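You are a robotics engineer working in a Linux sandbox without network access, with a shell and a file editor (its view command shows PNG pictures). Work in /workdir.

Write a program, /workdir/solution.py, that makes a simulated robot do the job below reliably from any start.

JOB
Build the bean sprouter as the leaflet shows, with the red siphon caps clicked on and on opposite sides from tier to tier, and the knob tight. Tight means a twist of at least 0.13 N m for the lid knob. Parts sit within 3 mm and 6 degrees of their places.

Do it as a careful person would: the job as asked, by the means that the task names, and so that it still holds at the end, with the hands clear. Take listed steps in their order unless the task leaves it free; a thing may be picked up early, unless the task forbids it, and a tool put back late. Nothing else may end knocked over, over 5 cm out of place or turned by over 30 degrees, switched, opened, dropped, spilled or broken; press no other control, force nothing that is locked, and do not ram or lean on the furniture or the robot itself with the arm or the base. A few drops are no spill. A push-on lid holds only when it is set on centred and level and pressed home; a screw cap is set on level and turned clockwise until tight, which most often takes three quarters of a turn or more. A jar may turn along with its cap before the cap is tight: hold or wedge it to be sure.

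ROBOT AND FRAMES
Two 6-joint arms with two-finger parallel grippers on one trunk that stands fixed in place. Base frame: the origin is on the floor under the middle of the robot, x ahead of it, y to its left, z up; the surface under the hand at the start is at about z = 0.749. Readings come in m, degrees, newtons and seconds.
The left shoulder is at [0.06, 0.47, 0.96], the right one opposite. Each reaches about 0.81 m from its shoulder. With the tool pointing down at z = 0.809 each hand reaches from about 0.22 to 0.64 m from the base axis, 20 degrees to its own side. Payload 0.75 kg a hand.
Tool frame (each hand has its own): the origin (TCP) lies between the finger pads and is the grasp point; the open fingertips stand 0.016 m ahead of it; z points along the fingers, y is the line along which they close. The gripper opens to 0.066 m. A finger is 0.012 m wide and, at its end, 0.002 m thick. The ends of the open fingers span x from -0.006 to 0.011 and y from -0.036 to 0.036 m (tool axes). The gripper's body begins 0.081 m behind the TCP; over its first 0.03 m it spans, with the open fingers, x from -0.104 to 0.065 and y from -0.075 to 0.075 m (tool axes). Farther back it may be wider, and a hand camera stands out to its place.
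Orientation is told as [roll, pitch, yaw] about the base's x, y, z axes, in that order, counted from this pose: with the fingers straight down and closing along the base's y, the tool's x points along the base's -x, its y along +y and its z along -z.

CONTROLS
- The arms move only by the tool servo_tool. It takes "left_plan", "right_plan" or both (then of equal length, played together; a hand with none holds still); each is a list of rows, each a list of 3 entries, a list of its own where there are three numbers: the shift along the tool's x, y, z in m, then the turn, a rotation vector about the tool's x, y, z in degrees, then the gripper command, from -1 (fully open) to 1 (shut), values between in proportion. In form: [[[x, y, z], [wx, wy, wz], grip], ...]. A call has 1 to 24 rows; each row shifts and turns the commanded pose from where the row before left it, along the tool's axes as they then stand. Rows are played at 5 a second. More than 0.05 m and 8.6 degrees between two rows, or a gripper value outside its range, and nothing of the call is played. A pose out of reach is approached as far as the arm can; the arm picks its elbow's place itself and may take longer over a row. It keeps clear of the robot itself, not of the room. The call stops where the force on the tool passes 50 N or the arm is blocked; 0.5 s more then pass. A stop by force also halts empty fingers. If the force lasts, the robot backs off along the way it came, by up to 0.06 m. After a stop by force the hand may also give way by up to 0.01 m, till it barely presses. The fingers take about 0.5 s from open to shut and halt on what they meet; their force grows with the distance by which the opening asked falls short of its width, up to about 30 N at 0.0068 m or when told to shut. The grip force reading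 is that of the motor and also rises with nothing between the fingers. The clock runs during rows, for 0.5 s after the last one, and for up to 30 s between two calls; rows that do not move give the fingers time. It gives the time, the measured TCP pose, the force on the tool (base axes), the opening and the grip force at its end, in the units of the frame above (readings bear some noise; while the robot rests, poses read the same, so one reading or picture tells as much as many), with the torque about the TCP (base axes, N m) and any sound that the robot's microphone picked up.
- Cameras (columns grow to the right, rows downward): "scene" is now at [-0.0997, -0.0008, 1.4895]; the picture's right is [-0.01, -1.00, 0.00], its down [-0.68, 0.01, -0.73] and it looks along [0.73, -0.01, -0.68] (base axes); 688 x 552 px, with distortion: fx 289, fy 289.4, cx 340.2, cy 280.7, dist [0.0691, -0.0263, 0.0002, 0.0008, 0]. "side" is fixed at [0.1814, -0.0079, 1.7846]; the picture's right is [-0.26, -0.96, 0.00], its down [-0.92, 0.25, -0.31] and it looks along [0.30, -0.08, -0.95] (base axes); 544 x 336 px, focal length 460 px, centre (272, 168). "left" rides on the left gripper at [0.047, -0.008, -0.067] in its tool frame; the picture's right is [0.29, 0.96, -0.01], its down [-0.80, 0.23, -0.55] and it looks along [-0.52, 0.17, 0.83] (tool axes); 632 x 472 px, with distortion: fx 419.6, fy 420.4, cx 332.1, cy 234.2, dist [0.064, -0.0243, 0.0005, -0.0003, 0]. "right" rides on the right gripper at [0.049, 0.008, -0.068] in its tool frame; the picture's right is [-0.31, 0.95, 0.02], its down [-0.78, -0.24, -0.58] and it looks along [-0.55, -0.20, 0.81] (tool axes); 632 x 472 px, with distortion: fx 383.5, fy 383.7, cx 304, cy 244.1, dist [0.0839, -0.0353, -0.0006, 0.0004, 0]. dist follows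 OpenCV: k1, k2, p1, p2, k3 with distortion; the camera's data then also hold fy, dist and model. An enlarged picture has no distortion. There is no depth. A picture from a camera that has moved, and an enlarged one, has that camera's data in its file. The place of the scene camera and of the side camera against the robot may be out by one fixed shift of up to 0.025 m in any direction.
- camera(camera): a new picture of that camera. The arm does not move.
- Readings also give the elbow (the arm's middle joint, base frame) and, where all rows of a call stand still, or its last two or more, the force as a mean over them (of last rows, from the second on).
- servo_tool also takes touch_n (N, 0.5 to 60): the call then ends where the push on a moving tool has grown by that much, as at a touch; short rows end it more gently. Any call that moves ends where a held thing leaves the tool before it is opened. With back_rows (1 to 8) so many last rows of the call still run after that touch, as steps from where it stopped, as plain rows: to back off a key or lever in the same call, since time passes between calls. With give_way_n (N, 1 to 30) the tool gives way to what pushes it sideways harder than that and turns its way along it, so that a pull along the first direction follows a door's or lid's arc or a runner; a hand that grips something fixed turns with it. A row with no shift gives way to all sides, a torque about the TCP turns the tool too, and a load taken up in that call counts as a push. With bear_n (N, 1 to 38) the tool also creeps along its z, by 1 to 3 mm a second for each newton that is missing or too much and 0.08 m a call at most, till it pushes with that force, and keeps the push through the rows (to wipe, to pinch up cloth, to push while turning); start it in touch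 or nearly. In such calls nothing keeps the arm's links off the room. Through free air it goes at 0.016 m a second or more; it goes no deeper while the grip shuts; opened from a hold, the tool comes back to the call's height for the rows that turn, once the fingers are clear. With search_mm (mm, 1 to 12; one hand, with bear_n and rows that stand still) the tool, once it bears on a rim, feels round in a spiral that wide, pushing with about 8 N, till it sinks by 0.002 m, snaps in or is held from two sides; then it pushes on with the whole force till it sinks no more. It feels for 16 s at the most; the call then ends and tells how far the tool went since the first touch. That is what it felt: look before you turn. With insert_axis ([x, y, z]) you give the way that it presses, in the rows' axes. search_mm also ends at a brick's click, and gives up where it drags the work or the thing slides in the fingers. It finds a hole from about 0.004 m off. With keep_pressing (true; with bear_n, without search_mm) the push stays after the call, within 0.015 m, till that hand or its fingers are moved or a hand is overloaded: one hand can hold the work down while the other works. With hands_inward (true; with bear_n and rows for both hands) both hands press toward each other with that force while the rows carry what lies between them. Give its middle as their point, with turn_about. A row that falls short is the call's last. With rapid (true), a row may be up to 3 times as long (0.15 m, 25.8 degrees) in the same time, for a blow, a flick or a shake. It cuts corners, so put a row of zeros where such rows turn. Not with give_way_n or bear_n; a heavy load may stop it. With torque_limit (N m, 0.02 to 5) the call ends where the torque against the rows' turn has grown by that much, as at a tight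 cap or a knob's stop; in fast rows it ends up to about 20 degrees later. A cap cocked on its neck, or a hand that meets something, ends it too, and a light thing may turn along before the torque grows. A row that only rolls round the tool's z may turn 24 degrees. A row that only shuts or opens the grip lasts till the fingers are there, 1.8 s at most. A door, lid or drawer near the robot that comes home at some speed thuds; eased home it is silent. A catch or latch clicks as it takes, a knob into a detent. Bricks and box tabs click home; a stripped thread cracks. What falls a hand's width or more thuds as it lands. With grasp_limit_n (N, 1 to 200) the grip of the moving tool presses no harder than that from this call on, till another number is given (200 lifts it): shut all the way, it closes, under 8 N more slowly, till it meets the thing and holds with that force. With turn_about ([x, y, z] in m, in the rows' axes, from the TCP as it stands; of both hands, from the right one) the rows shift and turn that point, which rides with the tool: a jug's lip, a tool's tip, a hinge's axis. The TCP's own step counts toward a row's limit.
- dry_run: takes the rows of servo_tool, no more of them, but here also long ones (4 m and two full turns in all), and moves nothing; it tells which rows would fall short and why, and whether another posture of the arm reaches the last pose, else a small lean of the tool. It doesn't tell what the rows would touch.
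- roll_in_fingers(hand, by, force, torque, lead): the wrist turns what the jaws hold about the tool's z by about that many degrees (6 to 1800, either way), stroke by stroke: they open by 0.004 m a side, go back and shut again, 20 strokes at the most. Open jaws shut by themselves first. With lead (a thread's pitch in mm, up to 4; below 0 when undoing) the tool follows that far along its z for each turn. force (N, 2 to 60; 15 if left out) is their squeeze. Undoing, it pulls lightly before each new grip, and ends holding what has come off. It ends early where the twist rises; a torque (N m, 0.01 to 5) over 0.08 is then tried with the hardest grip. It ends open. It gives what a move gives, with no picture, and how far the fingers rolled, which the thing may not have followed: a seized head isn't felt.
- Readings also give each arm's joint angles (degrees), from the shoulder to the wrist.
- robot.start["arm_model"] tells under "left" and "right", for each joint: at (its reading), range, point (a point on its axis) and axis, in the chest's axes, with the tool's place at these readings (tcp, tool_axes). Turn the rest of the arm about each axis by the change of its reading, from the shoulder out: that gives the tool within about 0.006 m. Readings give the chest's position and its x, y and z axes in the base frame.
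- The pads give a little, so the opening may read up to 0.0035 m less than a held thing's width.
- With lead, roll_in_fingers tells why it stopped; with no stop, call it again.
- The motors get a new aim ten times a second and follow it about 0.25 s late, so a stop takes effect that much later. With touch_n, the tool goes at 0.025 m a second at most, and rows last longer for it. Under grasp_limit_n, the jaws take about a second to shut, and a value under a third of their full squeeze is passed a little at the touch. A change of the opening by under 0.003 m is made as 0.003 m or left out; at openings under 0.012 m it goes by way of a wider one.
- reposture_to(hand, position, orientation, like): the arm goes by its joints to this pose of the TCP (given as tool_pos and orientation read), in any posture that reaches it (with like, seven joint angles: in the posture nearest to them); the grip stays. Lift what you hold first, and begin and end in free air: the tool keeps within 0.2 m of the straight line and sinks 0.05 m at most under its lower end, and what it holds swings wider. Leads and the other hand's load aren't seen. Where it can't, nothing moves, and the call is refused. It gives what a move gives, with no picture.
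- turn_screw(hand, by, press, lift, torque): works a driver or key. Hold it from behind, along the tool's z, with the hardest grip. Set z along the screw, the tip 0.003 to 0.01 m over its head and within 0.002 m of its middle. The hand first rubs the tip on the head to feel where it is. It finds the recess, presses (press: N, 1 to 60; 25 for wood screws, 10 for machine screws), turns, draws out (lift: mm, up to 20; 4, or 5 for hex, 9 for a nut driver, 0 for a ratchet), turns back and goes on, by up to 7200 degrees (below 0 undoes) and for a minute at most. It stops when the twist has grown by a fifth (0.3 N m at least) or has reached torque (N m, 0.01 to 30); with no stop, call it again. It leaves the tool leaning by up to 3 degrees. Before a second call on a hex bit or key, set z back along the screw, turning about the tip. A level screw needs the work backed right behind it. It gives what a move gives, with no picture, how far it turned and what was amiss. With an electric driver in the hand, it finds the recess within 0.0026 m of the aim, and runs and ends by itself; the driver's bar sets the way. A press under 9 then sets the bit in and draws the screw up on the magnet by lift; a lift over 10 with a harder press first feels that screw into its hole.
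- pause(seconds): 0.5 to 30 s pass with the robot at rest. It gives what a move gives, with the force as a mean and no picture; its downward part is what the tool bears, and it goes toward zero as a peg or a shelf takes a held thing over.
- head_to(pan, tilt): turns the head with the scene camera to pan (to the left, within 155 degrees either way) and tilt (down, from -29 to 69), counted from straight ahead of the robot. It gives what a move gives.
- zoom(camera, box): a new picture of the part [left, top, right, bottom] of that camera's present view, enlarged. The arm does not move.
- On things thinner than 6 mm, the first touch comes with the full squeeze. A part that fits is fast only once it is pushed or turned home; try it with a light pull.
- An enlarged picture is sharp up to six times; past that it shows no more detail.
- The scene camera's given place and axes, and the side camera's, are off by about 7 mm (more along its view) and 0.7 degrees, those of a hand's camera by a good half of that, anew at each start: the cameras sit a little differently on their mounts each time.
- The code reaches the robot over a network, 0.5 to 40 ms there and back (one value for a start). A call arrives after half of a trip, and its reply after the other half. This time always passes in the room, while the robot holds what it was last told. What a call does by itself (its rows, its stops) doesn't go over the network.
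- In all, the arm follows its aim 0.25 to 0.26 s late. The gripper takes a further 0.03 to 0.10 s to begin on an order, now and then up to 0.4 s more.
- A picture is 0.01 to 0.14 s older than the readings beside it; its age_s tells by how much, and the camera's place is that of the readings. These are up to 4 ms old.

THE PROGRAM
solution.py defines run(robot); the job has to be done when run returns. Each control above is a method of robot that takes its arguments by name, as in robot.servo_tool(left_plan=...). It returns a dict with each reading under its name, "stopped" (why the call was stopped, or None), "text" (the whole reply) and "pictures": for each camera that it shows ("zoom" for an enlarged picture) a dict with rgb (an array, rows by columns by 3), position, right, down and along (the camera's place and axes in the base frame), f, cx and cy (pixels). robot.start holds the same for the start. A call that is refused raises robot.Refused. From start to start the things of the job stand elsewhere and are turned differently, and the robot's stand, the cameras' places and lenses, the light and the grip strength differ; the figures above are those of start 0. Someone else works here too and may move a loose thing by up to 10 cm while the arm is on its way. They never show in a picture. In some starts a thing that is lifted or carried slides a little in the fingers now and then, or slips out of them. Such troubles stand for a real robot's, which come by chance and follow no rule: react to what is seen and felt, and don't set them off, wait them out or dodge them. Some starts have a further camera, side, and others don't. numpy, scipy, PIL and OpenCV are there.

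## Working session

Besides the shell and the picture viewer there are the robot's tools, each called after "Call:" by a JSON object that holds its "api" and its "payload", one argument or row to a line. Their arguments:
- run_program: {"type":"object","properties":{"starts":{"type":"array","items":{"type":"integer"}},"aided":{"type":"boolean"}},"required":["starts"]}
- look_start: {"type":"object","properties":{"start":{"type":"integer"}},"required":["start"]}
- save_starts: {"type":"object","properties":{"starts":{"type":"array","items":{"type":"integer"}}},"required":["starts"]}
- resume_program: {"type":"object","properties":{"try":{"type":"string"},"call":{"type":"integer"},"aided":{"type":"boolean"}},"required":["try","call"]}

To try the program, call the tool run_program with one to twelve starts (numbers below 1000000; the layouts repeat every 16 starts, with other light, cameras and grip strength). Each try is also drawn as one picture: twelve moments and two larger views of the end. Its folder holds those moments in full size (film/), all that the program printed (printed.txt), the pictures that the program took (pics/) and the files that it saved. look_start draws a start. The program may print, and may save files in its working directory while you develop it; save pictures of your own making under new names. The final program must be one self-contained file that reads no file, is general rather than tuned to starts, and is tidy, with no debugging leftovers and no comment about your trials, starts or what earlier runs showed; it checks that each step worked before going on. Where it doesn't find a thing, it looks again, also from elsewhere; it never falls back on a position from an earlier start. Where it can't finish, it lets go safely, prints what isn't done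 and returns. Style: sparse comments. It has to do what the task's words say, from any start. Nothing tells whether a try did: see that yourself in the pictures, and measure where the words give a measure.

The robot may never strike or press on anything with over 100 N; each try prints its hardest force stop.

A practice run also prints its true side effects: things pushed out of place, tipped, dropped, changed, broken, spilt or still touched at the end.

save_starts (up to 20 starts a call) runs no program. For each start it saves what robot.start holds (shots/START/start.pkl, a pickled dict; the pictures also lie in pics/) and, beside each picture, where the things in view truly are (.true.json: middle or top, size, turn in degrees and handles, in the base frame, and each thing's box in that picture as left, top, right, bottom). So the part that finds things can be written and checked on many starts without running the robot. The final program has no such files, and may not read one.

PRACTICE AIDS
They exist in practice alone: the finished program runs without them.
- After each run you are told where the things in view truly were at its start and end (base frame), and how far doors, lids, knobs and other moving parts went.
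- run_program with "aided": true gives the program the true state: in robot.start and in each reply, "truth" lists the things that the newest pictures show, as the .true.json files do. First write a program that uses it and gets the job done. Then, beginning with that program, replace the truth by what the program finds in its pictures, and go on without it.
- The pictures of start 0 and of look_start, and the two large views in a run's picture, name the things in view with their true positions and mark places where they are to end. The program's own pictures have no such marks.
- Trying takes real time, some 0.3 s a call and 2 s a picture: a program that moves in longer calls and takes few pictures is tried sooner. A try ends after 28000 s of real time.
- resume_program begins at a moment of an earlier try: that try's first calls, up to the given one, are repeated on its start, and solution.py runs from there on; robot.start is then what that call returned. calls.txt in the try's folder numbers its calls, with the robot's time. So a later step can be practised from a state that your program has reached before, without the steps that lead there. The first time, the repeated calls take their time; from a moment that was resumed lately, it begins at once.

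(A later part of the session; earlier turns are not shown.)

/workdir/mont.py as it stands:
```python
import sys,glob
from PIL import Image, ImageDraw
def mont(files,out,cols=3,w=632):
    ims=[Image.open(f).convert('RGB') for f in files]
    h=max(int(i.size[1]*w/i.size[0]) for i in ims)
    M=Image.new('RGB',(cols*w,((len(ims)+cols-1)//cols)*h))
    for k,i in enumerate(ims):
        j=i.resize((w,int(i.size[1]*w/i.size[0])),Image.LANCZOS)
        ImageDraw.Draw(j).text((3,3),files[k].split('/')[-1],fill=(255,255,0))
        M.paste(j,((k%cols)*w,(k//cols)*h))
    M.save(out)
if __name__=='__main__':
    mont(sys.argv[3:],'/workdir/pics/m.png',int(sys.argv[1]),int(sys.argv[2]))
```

View /workdir/pics/m.png

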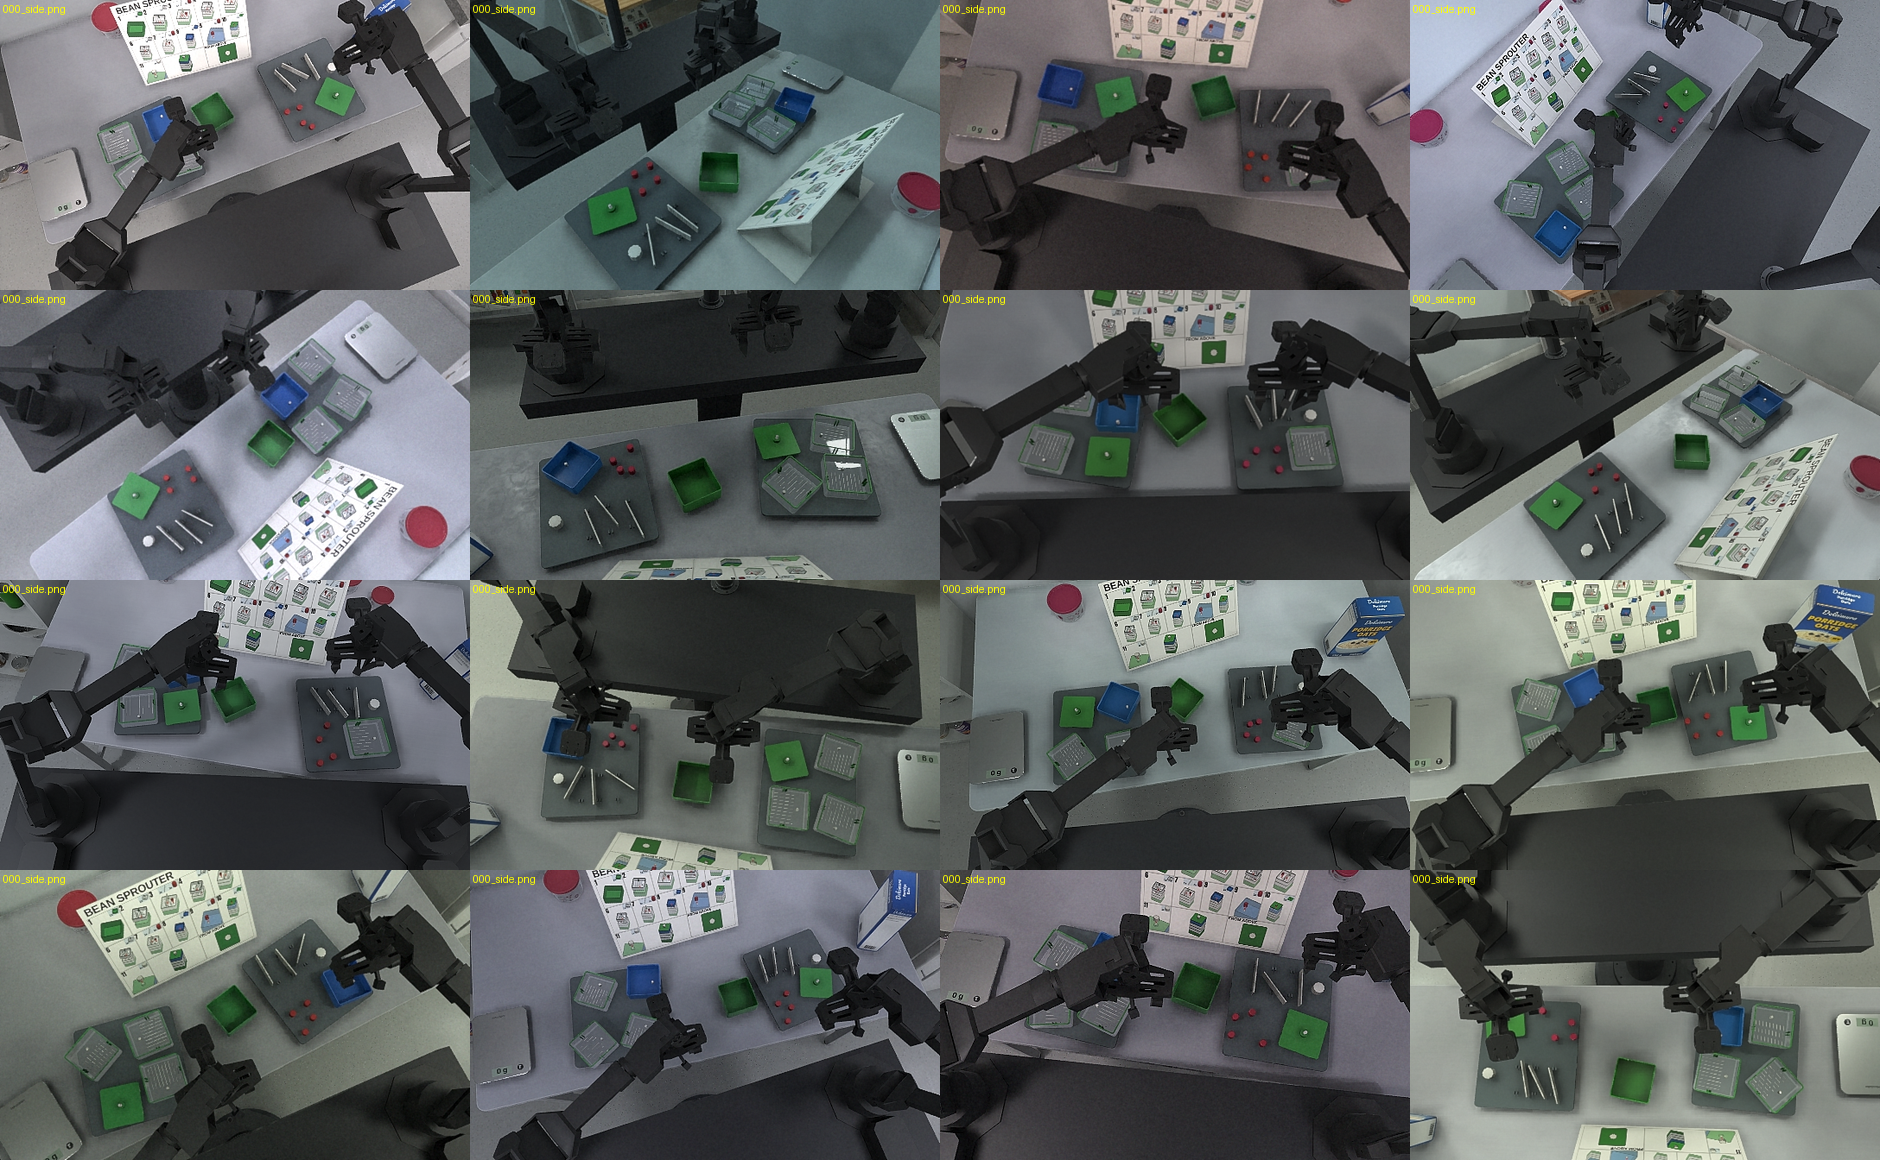

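```bash
cd /workdir && ls runs/013_start36/v00[01]*; python mont.py 1 1800 $(ls runs/013_start36/v000*.jpg | head -1); sed -n '1,/FETCH basin/p' runs/013_start36/log.txt | cut -c1-150 | sed 's/ yaw.*//' | awk '{ if ($0 ~ /q0\.[89]|q1\.0|divider/) print }' | head -50; cat t1.py; sed -n '/class Replay/,$p' lib.py
```

```text
runs/013_start36/v0007.jpg
runs/013_start36/v0009.jpg
runs/013_start36/v0011.jpg
runs/013_start36/v0013.jpg
runs/013_start36/v0015.jpg
runs/013_start36/v0017.jpg
[9 16s]    v9 left seed tray q1.00 s0.52 z2.5 [-9.83  3.25 -1.49 -0.79 -0.38 -0.29] true-est [-13.2   7.5  -2.2]
[9 16s]    v9 left seed tray q0.96 s0.77 z1.4 [-0.1  -0.35  1.12 -0.46 -0.45 -0.18] true-est [-12.    4.5   3.4]
[9 16s]    v9 left seed tray q0.82 s0.31 z0.8 [-0.6  -0.07  1.21 -0.23  0.   -0.07] true-est [-13.7   6.8   4.9]
[9 16s]    v9 left water tank q1.00 s0.82 z1.2 [-0.68 -0.4   1.55 -0.4   0.01 -0.22] true-est [-13.9   4.7   5.1]
[9 16s]    v9 left basin q1.00 s0.09 z0.3 [-0.45  0.06  0.49 -0.03  0.02 -0.02] true-est [-14.9   6.3   6.3]
[11 20s]    v11 left seed tray q1.00 s0.63 z3.4 [-2.47  4.6  -7.3   0.59  0.8   0.2 ] true-est [-11.6   4.    5.2]
[13 26s]    v13 left seed tray q1.00 s0.60 z2.9 [-4.59 -2.29  0.16 -0.25  0.18 -0.34] true-est [-11.8   6.6   1.3]
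[13 26s]    v13 left water tank q1.00 s0.22 z1.0 [-0.22 -0.59  0.68 -0.04 -0.11 -0.04] true-est [-12.2   2.3   2.6]
[13 26s]    v13 left divider q0.00 s0.09 z0.0 [ 0.  0.  0.  0. -0.  0.] true-est [ 310.6 -416.9    4.9]
[13 26s]    v13 left basin q1.00 s0.56 z1.1 [-0.38 -0.45  1.1  -0.17 -0.1  -0.09] true-est [-13.9   4.7   4. ]
[13 26s]    v13 left siphon cap q1.00 s1.00 z3.0 [-2.09 -0.02  5.41 -0.58  0.15 -0.43] true-est [-18.7   9.    5.2]
[15 30s]    v15 left water tank q1.00 s0.50 z2.5 [-3.58  2.22  0.11  0.17  0.28  0.15] true-est [-12.6   1.9   3.6]
[15 30s]    v15 left basin q0.93 s0.29 z0.8 [-0.59  0.07  0.23 -0.    0.01  0.09] true-est [-14.    4.1  10.8]
[15 30s]    v15 left seed tray q0.91 s0.15 z1.4 [-1.1   0.03 -0.19 -0.03  0.09  0.07] true-est [-9.5 -0.2  9.5]
[17 33s]    v17 left basin q1.00 s0.46 z3.2 [-3.56  0.83  2.67  0.04 -0.   -0.15] true-est [-14.    4.   10.9]
[17 33s]    v17 left siphon cap q1.00 s1.00 z3.1 [-2.29 -0.17  3.38 -0.26  0.1  -0.22] true-est [-17.5   7.6   9.8]
[17 33s]    v17 left divider q0.98 s1.00 z4.2 [ 0.4   0.67  3.92 -0.21  0.48 -0.11] true-est [-19.2   6.4   9.1]
[17 33s]    v17 left siphon cap q1.00 s0.60 z1.1 [-0.62  0.08  0.72 -0.06  0.04 -0.21] true-est [-17.6   7.1   8.8]
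[20 40s]    v20 right lid q1.00 s0.66 z3.7 [-5.17 23.58  7.96  2.05  0.17 -7.2 ] true-est [-19.8   8.8  10. ]
[20 40s]    v20 right lid knob q1.00 s1.00 z0.2 [-0.06 -0.06 -0.06 -0.02  0.03 -0.37] true-est [-19.6   7.5   7.9]
[22 44s]    v22 right siphon cap q0.98 s1.00 z3.8 [ 2.8   5.93  0.86  0.51 -0.14  0.31] true-est [-15.8   7.6   8. ]
[22 44s]    v22 right siphon cap q1.00 s1.00 z1.3 [-0.07  0.85 -0.43 -0.04 -0.16  0.1 ] true-est [-15.5   6.2   8.4]
[22 44s]    v22 right siphon cap q1.00 s1.00 z1.2 [ 0.26  0.33 -1.23  0.04 -0.02  0.45] true-est [-14.7   5.9   8.6]
[22 44s]    v22 right siphon cap q0.96 s0.74 z1.2 [ 0.07  0.57 -0.11 -0.11  0.   -0.09] true-est [-14.3   7.3   9. ]
[22 44s]    v22 right divider q0.95 s1.00 z1.2 [ 0.4  -0.14 -0.25  0.1   0.33  0.01] true-est [-16.3   5.6   8.6]
[22 44s]    v22 right divider q1.00 s0.34 z0.5 [-0.12  0.14  0.15 -0.03  0.02 -0.14] true-est [-16.5   6.1   9. ]
[24 49s]    v24 right siphon cap q1.00 s1.00 z3.2 [ 3.81  2.18 -4.7   0.32 -0.28  0.28] true-est [-14.6   5.9   9.2]
[24 49s]    v24 right siphon cap q1.00 s1.00 z1.3 [-0.05 -0.5  -1.69 -0.09 -0.05  0.03] true-est [-13.4   6.5   6.4]
[24 49s]    v24 right divider q0.94 s1.00 z1.3 [-0.74  0.39 -0.26  0.06  0.43 -0.11] true-est [-15.6   5.6   5.7]
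[24 49s]    v24 right siphon cap q1.00 s0.95 z1.1 [-0.2   0.08 -0.59  0.   -0.07 -0.14] true-est [-13.4   6.9   6. ]
[24 49s]    v24 right divider q0.83 s1.00 z1.0 [-0.36  0.2   0.21  0.05  0.25 -0.1 ] true-est [-15.7   6.1   5.7]
[26 53s]    v26 right basin q1.00 s0.68 z2.4 [ 3.34 -2.5  -1.77 -0.16 -0.2  -0.18] true-est [-12.2   2.4   6.4]
[26 53s]    v26 right water tank q1.00 s0.71 z1.8 [ 1.15 -0.77  0.09  0.1  -0.09 -0.13] true-est [-11.6   0.1   2.9]
exec(open('lib.py').read())
ims=[]
for st in [int(a) for a in sys.argv[1:]] or (17,18,19,20,21,23,24,25,26,27,29,31):
    r=Replay(st); w=World(r); t0=time.process_time(); v=w.table_view(); miss=w.survey(v); dt=time.process_time()-t0
    A=np.array([t.pose()[:2,3] for t in w.things]); A1=np.c_[A,np.ones(len(A))]; P=A+[1e3*np.array(t['centre'][:2]) for t in r.truth if 'basin' in t['name']][0]-A[4]
    for _ in range(3):
        tr=[min((t for t in r.truth if NAMES.get(t['name']) is th.kind),key=lambda t:norm(1e3*np.array(t['centre'][:2])-p)) for th,p in zip(w.things,P)]
        B=1e3*np.array([t['centre'][:2] for t in tr]); P=A1@np.linalg.lstsq(A1,B,rcond=None)[0]
    ye=[]
    for th,t in zip(w.things,tr):
        T=th.pose()@th.key(); per=360 if th.kind in(TRAY,TANK) else th.kind.period/DEG
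        ye.append(abs((np.arctan2(T[1,0],T[0,0])/DEG-t['yaw']+per/2)%per-per/2))
    print(st,f'{dt:.0f}s',miss,'s',w.size.round(3),tr[0]['size'][0]/.11//.001/1e3,'pos',norm(P-B,axis=1).max().round(1),'yaw',np.max(ye).round(1),np.array([w.match(v,t).quality for t in w.things]),np.array([np.diff(np.sort(t.votes))[-1] for t in w.things if t.kind in(TRAY,TANK)]))
    w.blank(v); ims.append(draw(v,[(t.kind.shapes,w.in_view(v,t)(w.belief.x)) for t in w.things],1))
show(ims[:3],1)
class Replay:
    def __init__(s,st):
        s.L=pickle.load(open(f'/workdir/runs/009_start{st}/log.pkl','rb')); s.start=pickle.load(open(f'/workdir/shots/{st%16}/start.pkl','rb')); s.start['pictures']['scene']=s.L[0]['pic']; s.i=0
        for h,y in(('left',.52),('right',-.52)): s.start[h+'_tool_pos']=[.27,y,1.05]
        s.truth=list({(t['name'],tuple(t['centre'])):t for l in s.L for t in l['truth']}.values())
    def head_to(s,**k): pass
    def camera(s,camera): return {'pictures':{'scene':s.L[0]['pic']}}
    def zoom(s,**k): s.i+=1; return {'pictures':{'zoom':s.L[s.i]['pic']}}
```

View /workdir/pics/m.png

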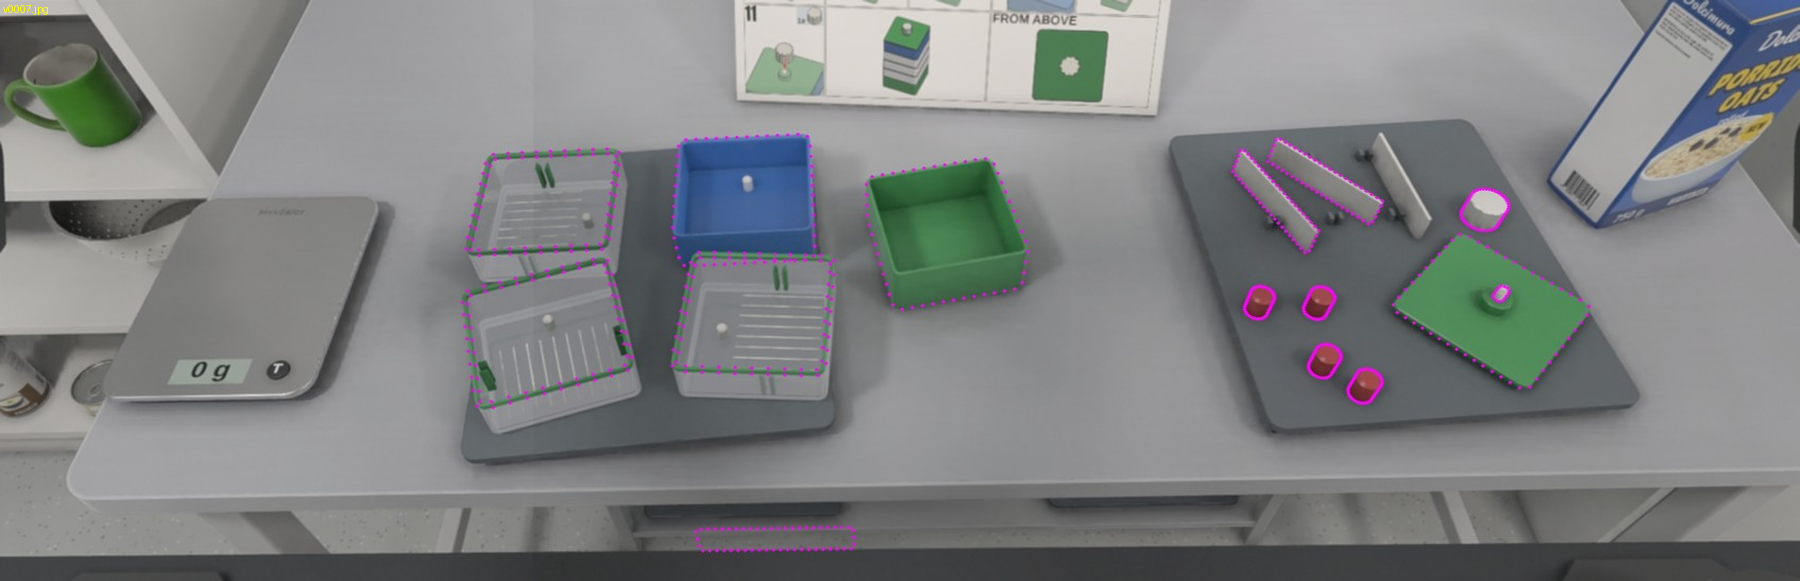

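```bash
cd /workdir && sed -n '/FETCH water/,/FETCH lid knob/p' runs/013_start33/log.txt | grep -E "v[0-9]+ " | cut -c12-150 | sed 's/true-est.*//' | awk '{$1=$1};1' | cut -d'[' -f1 | tr '\n' ';'; python mont.py 4 470 runs/013_start33/v0{681,690,691,636,638,639,540,542,543}.jpg $(ls runs/013_start33/v06[56]*.jpg | head -3)
```

```text
v526 left water tank q1.00 s0.35 z1.6 ;v540 left water tank held q0.93 s0.14 z0.4 ;v542 left water tank held q1.00 s0.14 z0.3 ;v543 scene seed tray q0.00 s0.36 z0.2 ;v543 scene water tank held q1.00 s0.32 z3.2 ;v549 left water tank held q1.00 s0.14 z0.3 ;v550 scene seed tray q0.00 s0.15 z0.0 ;v550 scene water tank held q1.00 s0.33 z0.8 ;v560 left water tank held q1.00 s0.14 z1.0 ;v561 scene water tank held q1.00 s0.37 z0.4 ;v565 left water tank q1.00 s0.34 z1.6 ;v566 scene water tank q1.00 s0.49 z1.0 ;v569 right siphon cap q1.00 s1.00 z0.9 ;v580 right siphon cap held q0.98 s0.45 z1.0 ;v582 right water tank q0.96 s0.55 z1.4 ;v582 right siphon cap held q0.93 s0.46 z1.2 ;v583 scene water tank q1.00 s0.72 z1.0 ;v591 right water tank q0.98 s0.49 z0.7 ;v591 right siphon cap held q0.70 s0.46 z1.5 ;v592 scene water tank q1.00 s0.69 z0.8 ;v616 right water tank q0.80 s0.44 z2.9 ;v616 right siphon cap held q0.52 s0.46 z2.5 ;v617 scene water tank q0.95 s0.64 z4.2 ;v621 right water tank q0.44 s0.66 z1.2 ;v621 right siphon cap q0.69 s0.89 z4.5 ;v622 scene water tank q0.41 s0.70 z0.9 ;v622 scene siphon cap q0.60 s0.87 z2.4 ;v624 right lid q1.00 s0.73 z2.3 ;v636 right lid held q0.97 s0.54 z0.9 ;v638 right water tank q0.00 s0.07 z0.0 ;v638 right lid held q0.94 s0.54 z0.3 ;v639 scene water tank q0.46 s0.61 z0.5 ;v639 scene lid held q1.00 s0.48 z1.0 ;v645 right water tank q1.00 s0.09 z2.6 ;v645 right lid held q0.97 s0.54 z0.2 ;v646 scene water tank q0.98 s0.53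 z5.7 ;v646 scene lid held q1.00 s0.48 z0.9 ;v658 right water tank q0.80 s0.10 z1.2 ;v658 right lid held q0.89 s0.54 z3.1 ;v659 scene water tank q1.00 s0.35 z0.5 ;v659 scene lid held q0.94 s0.48 z2.9 ;v663 right lid q1.00 s0.70 z4.6 ;v664 scene lid q1.00 s0.87 z2.2 ;
```

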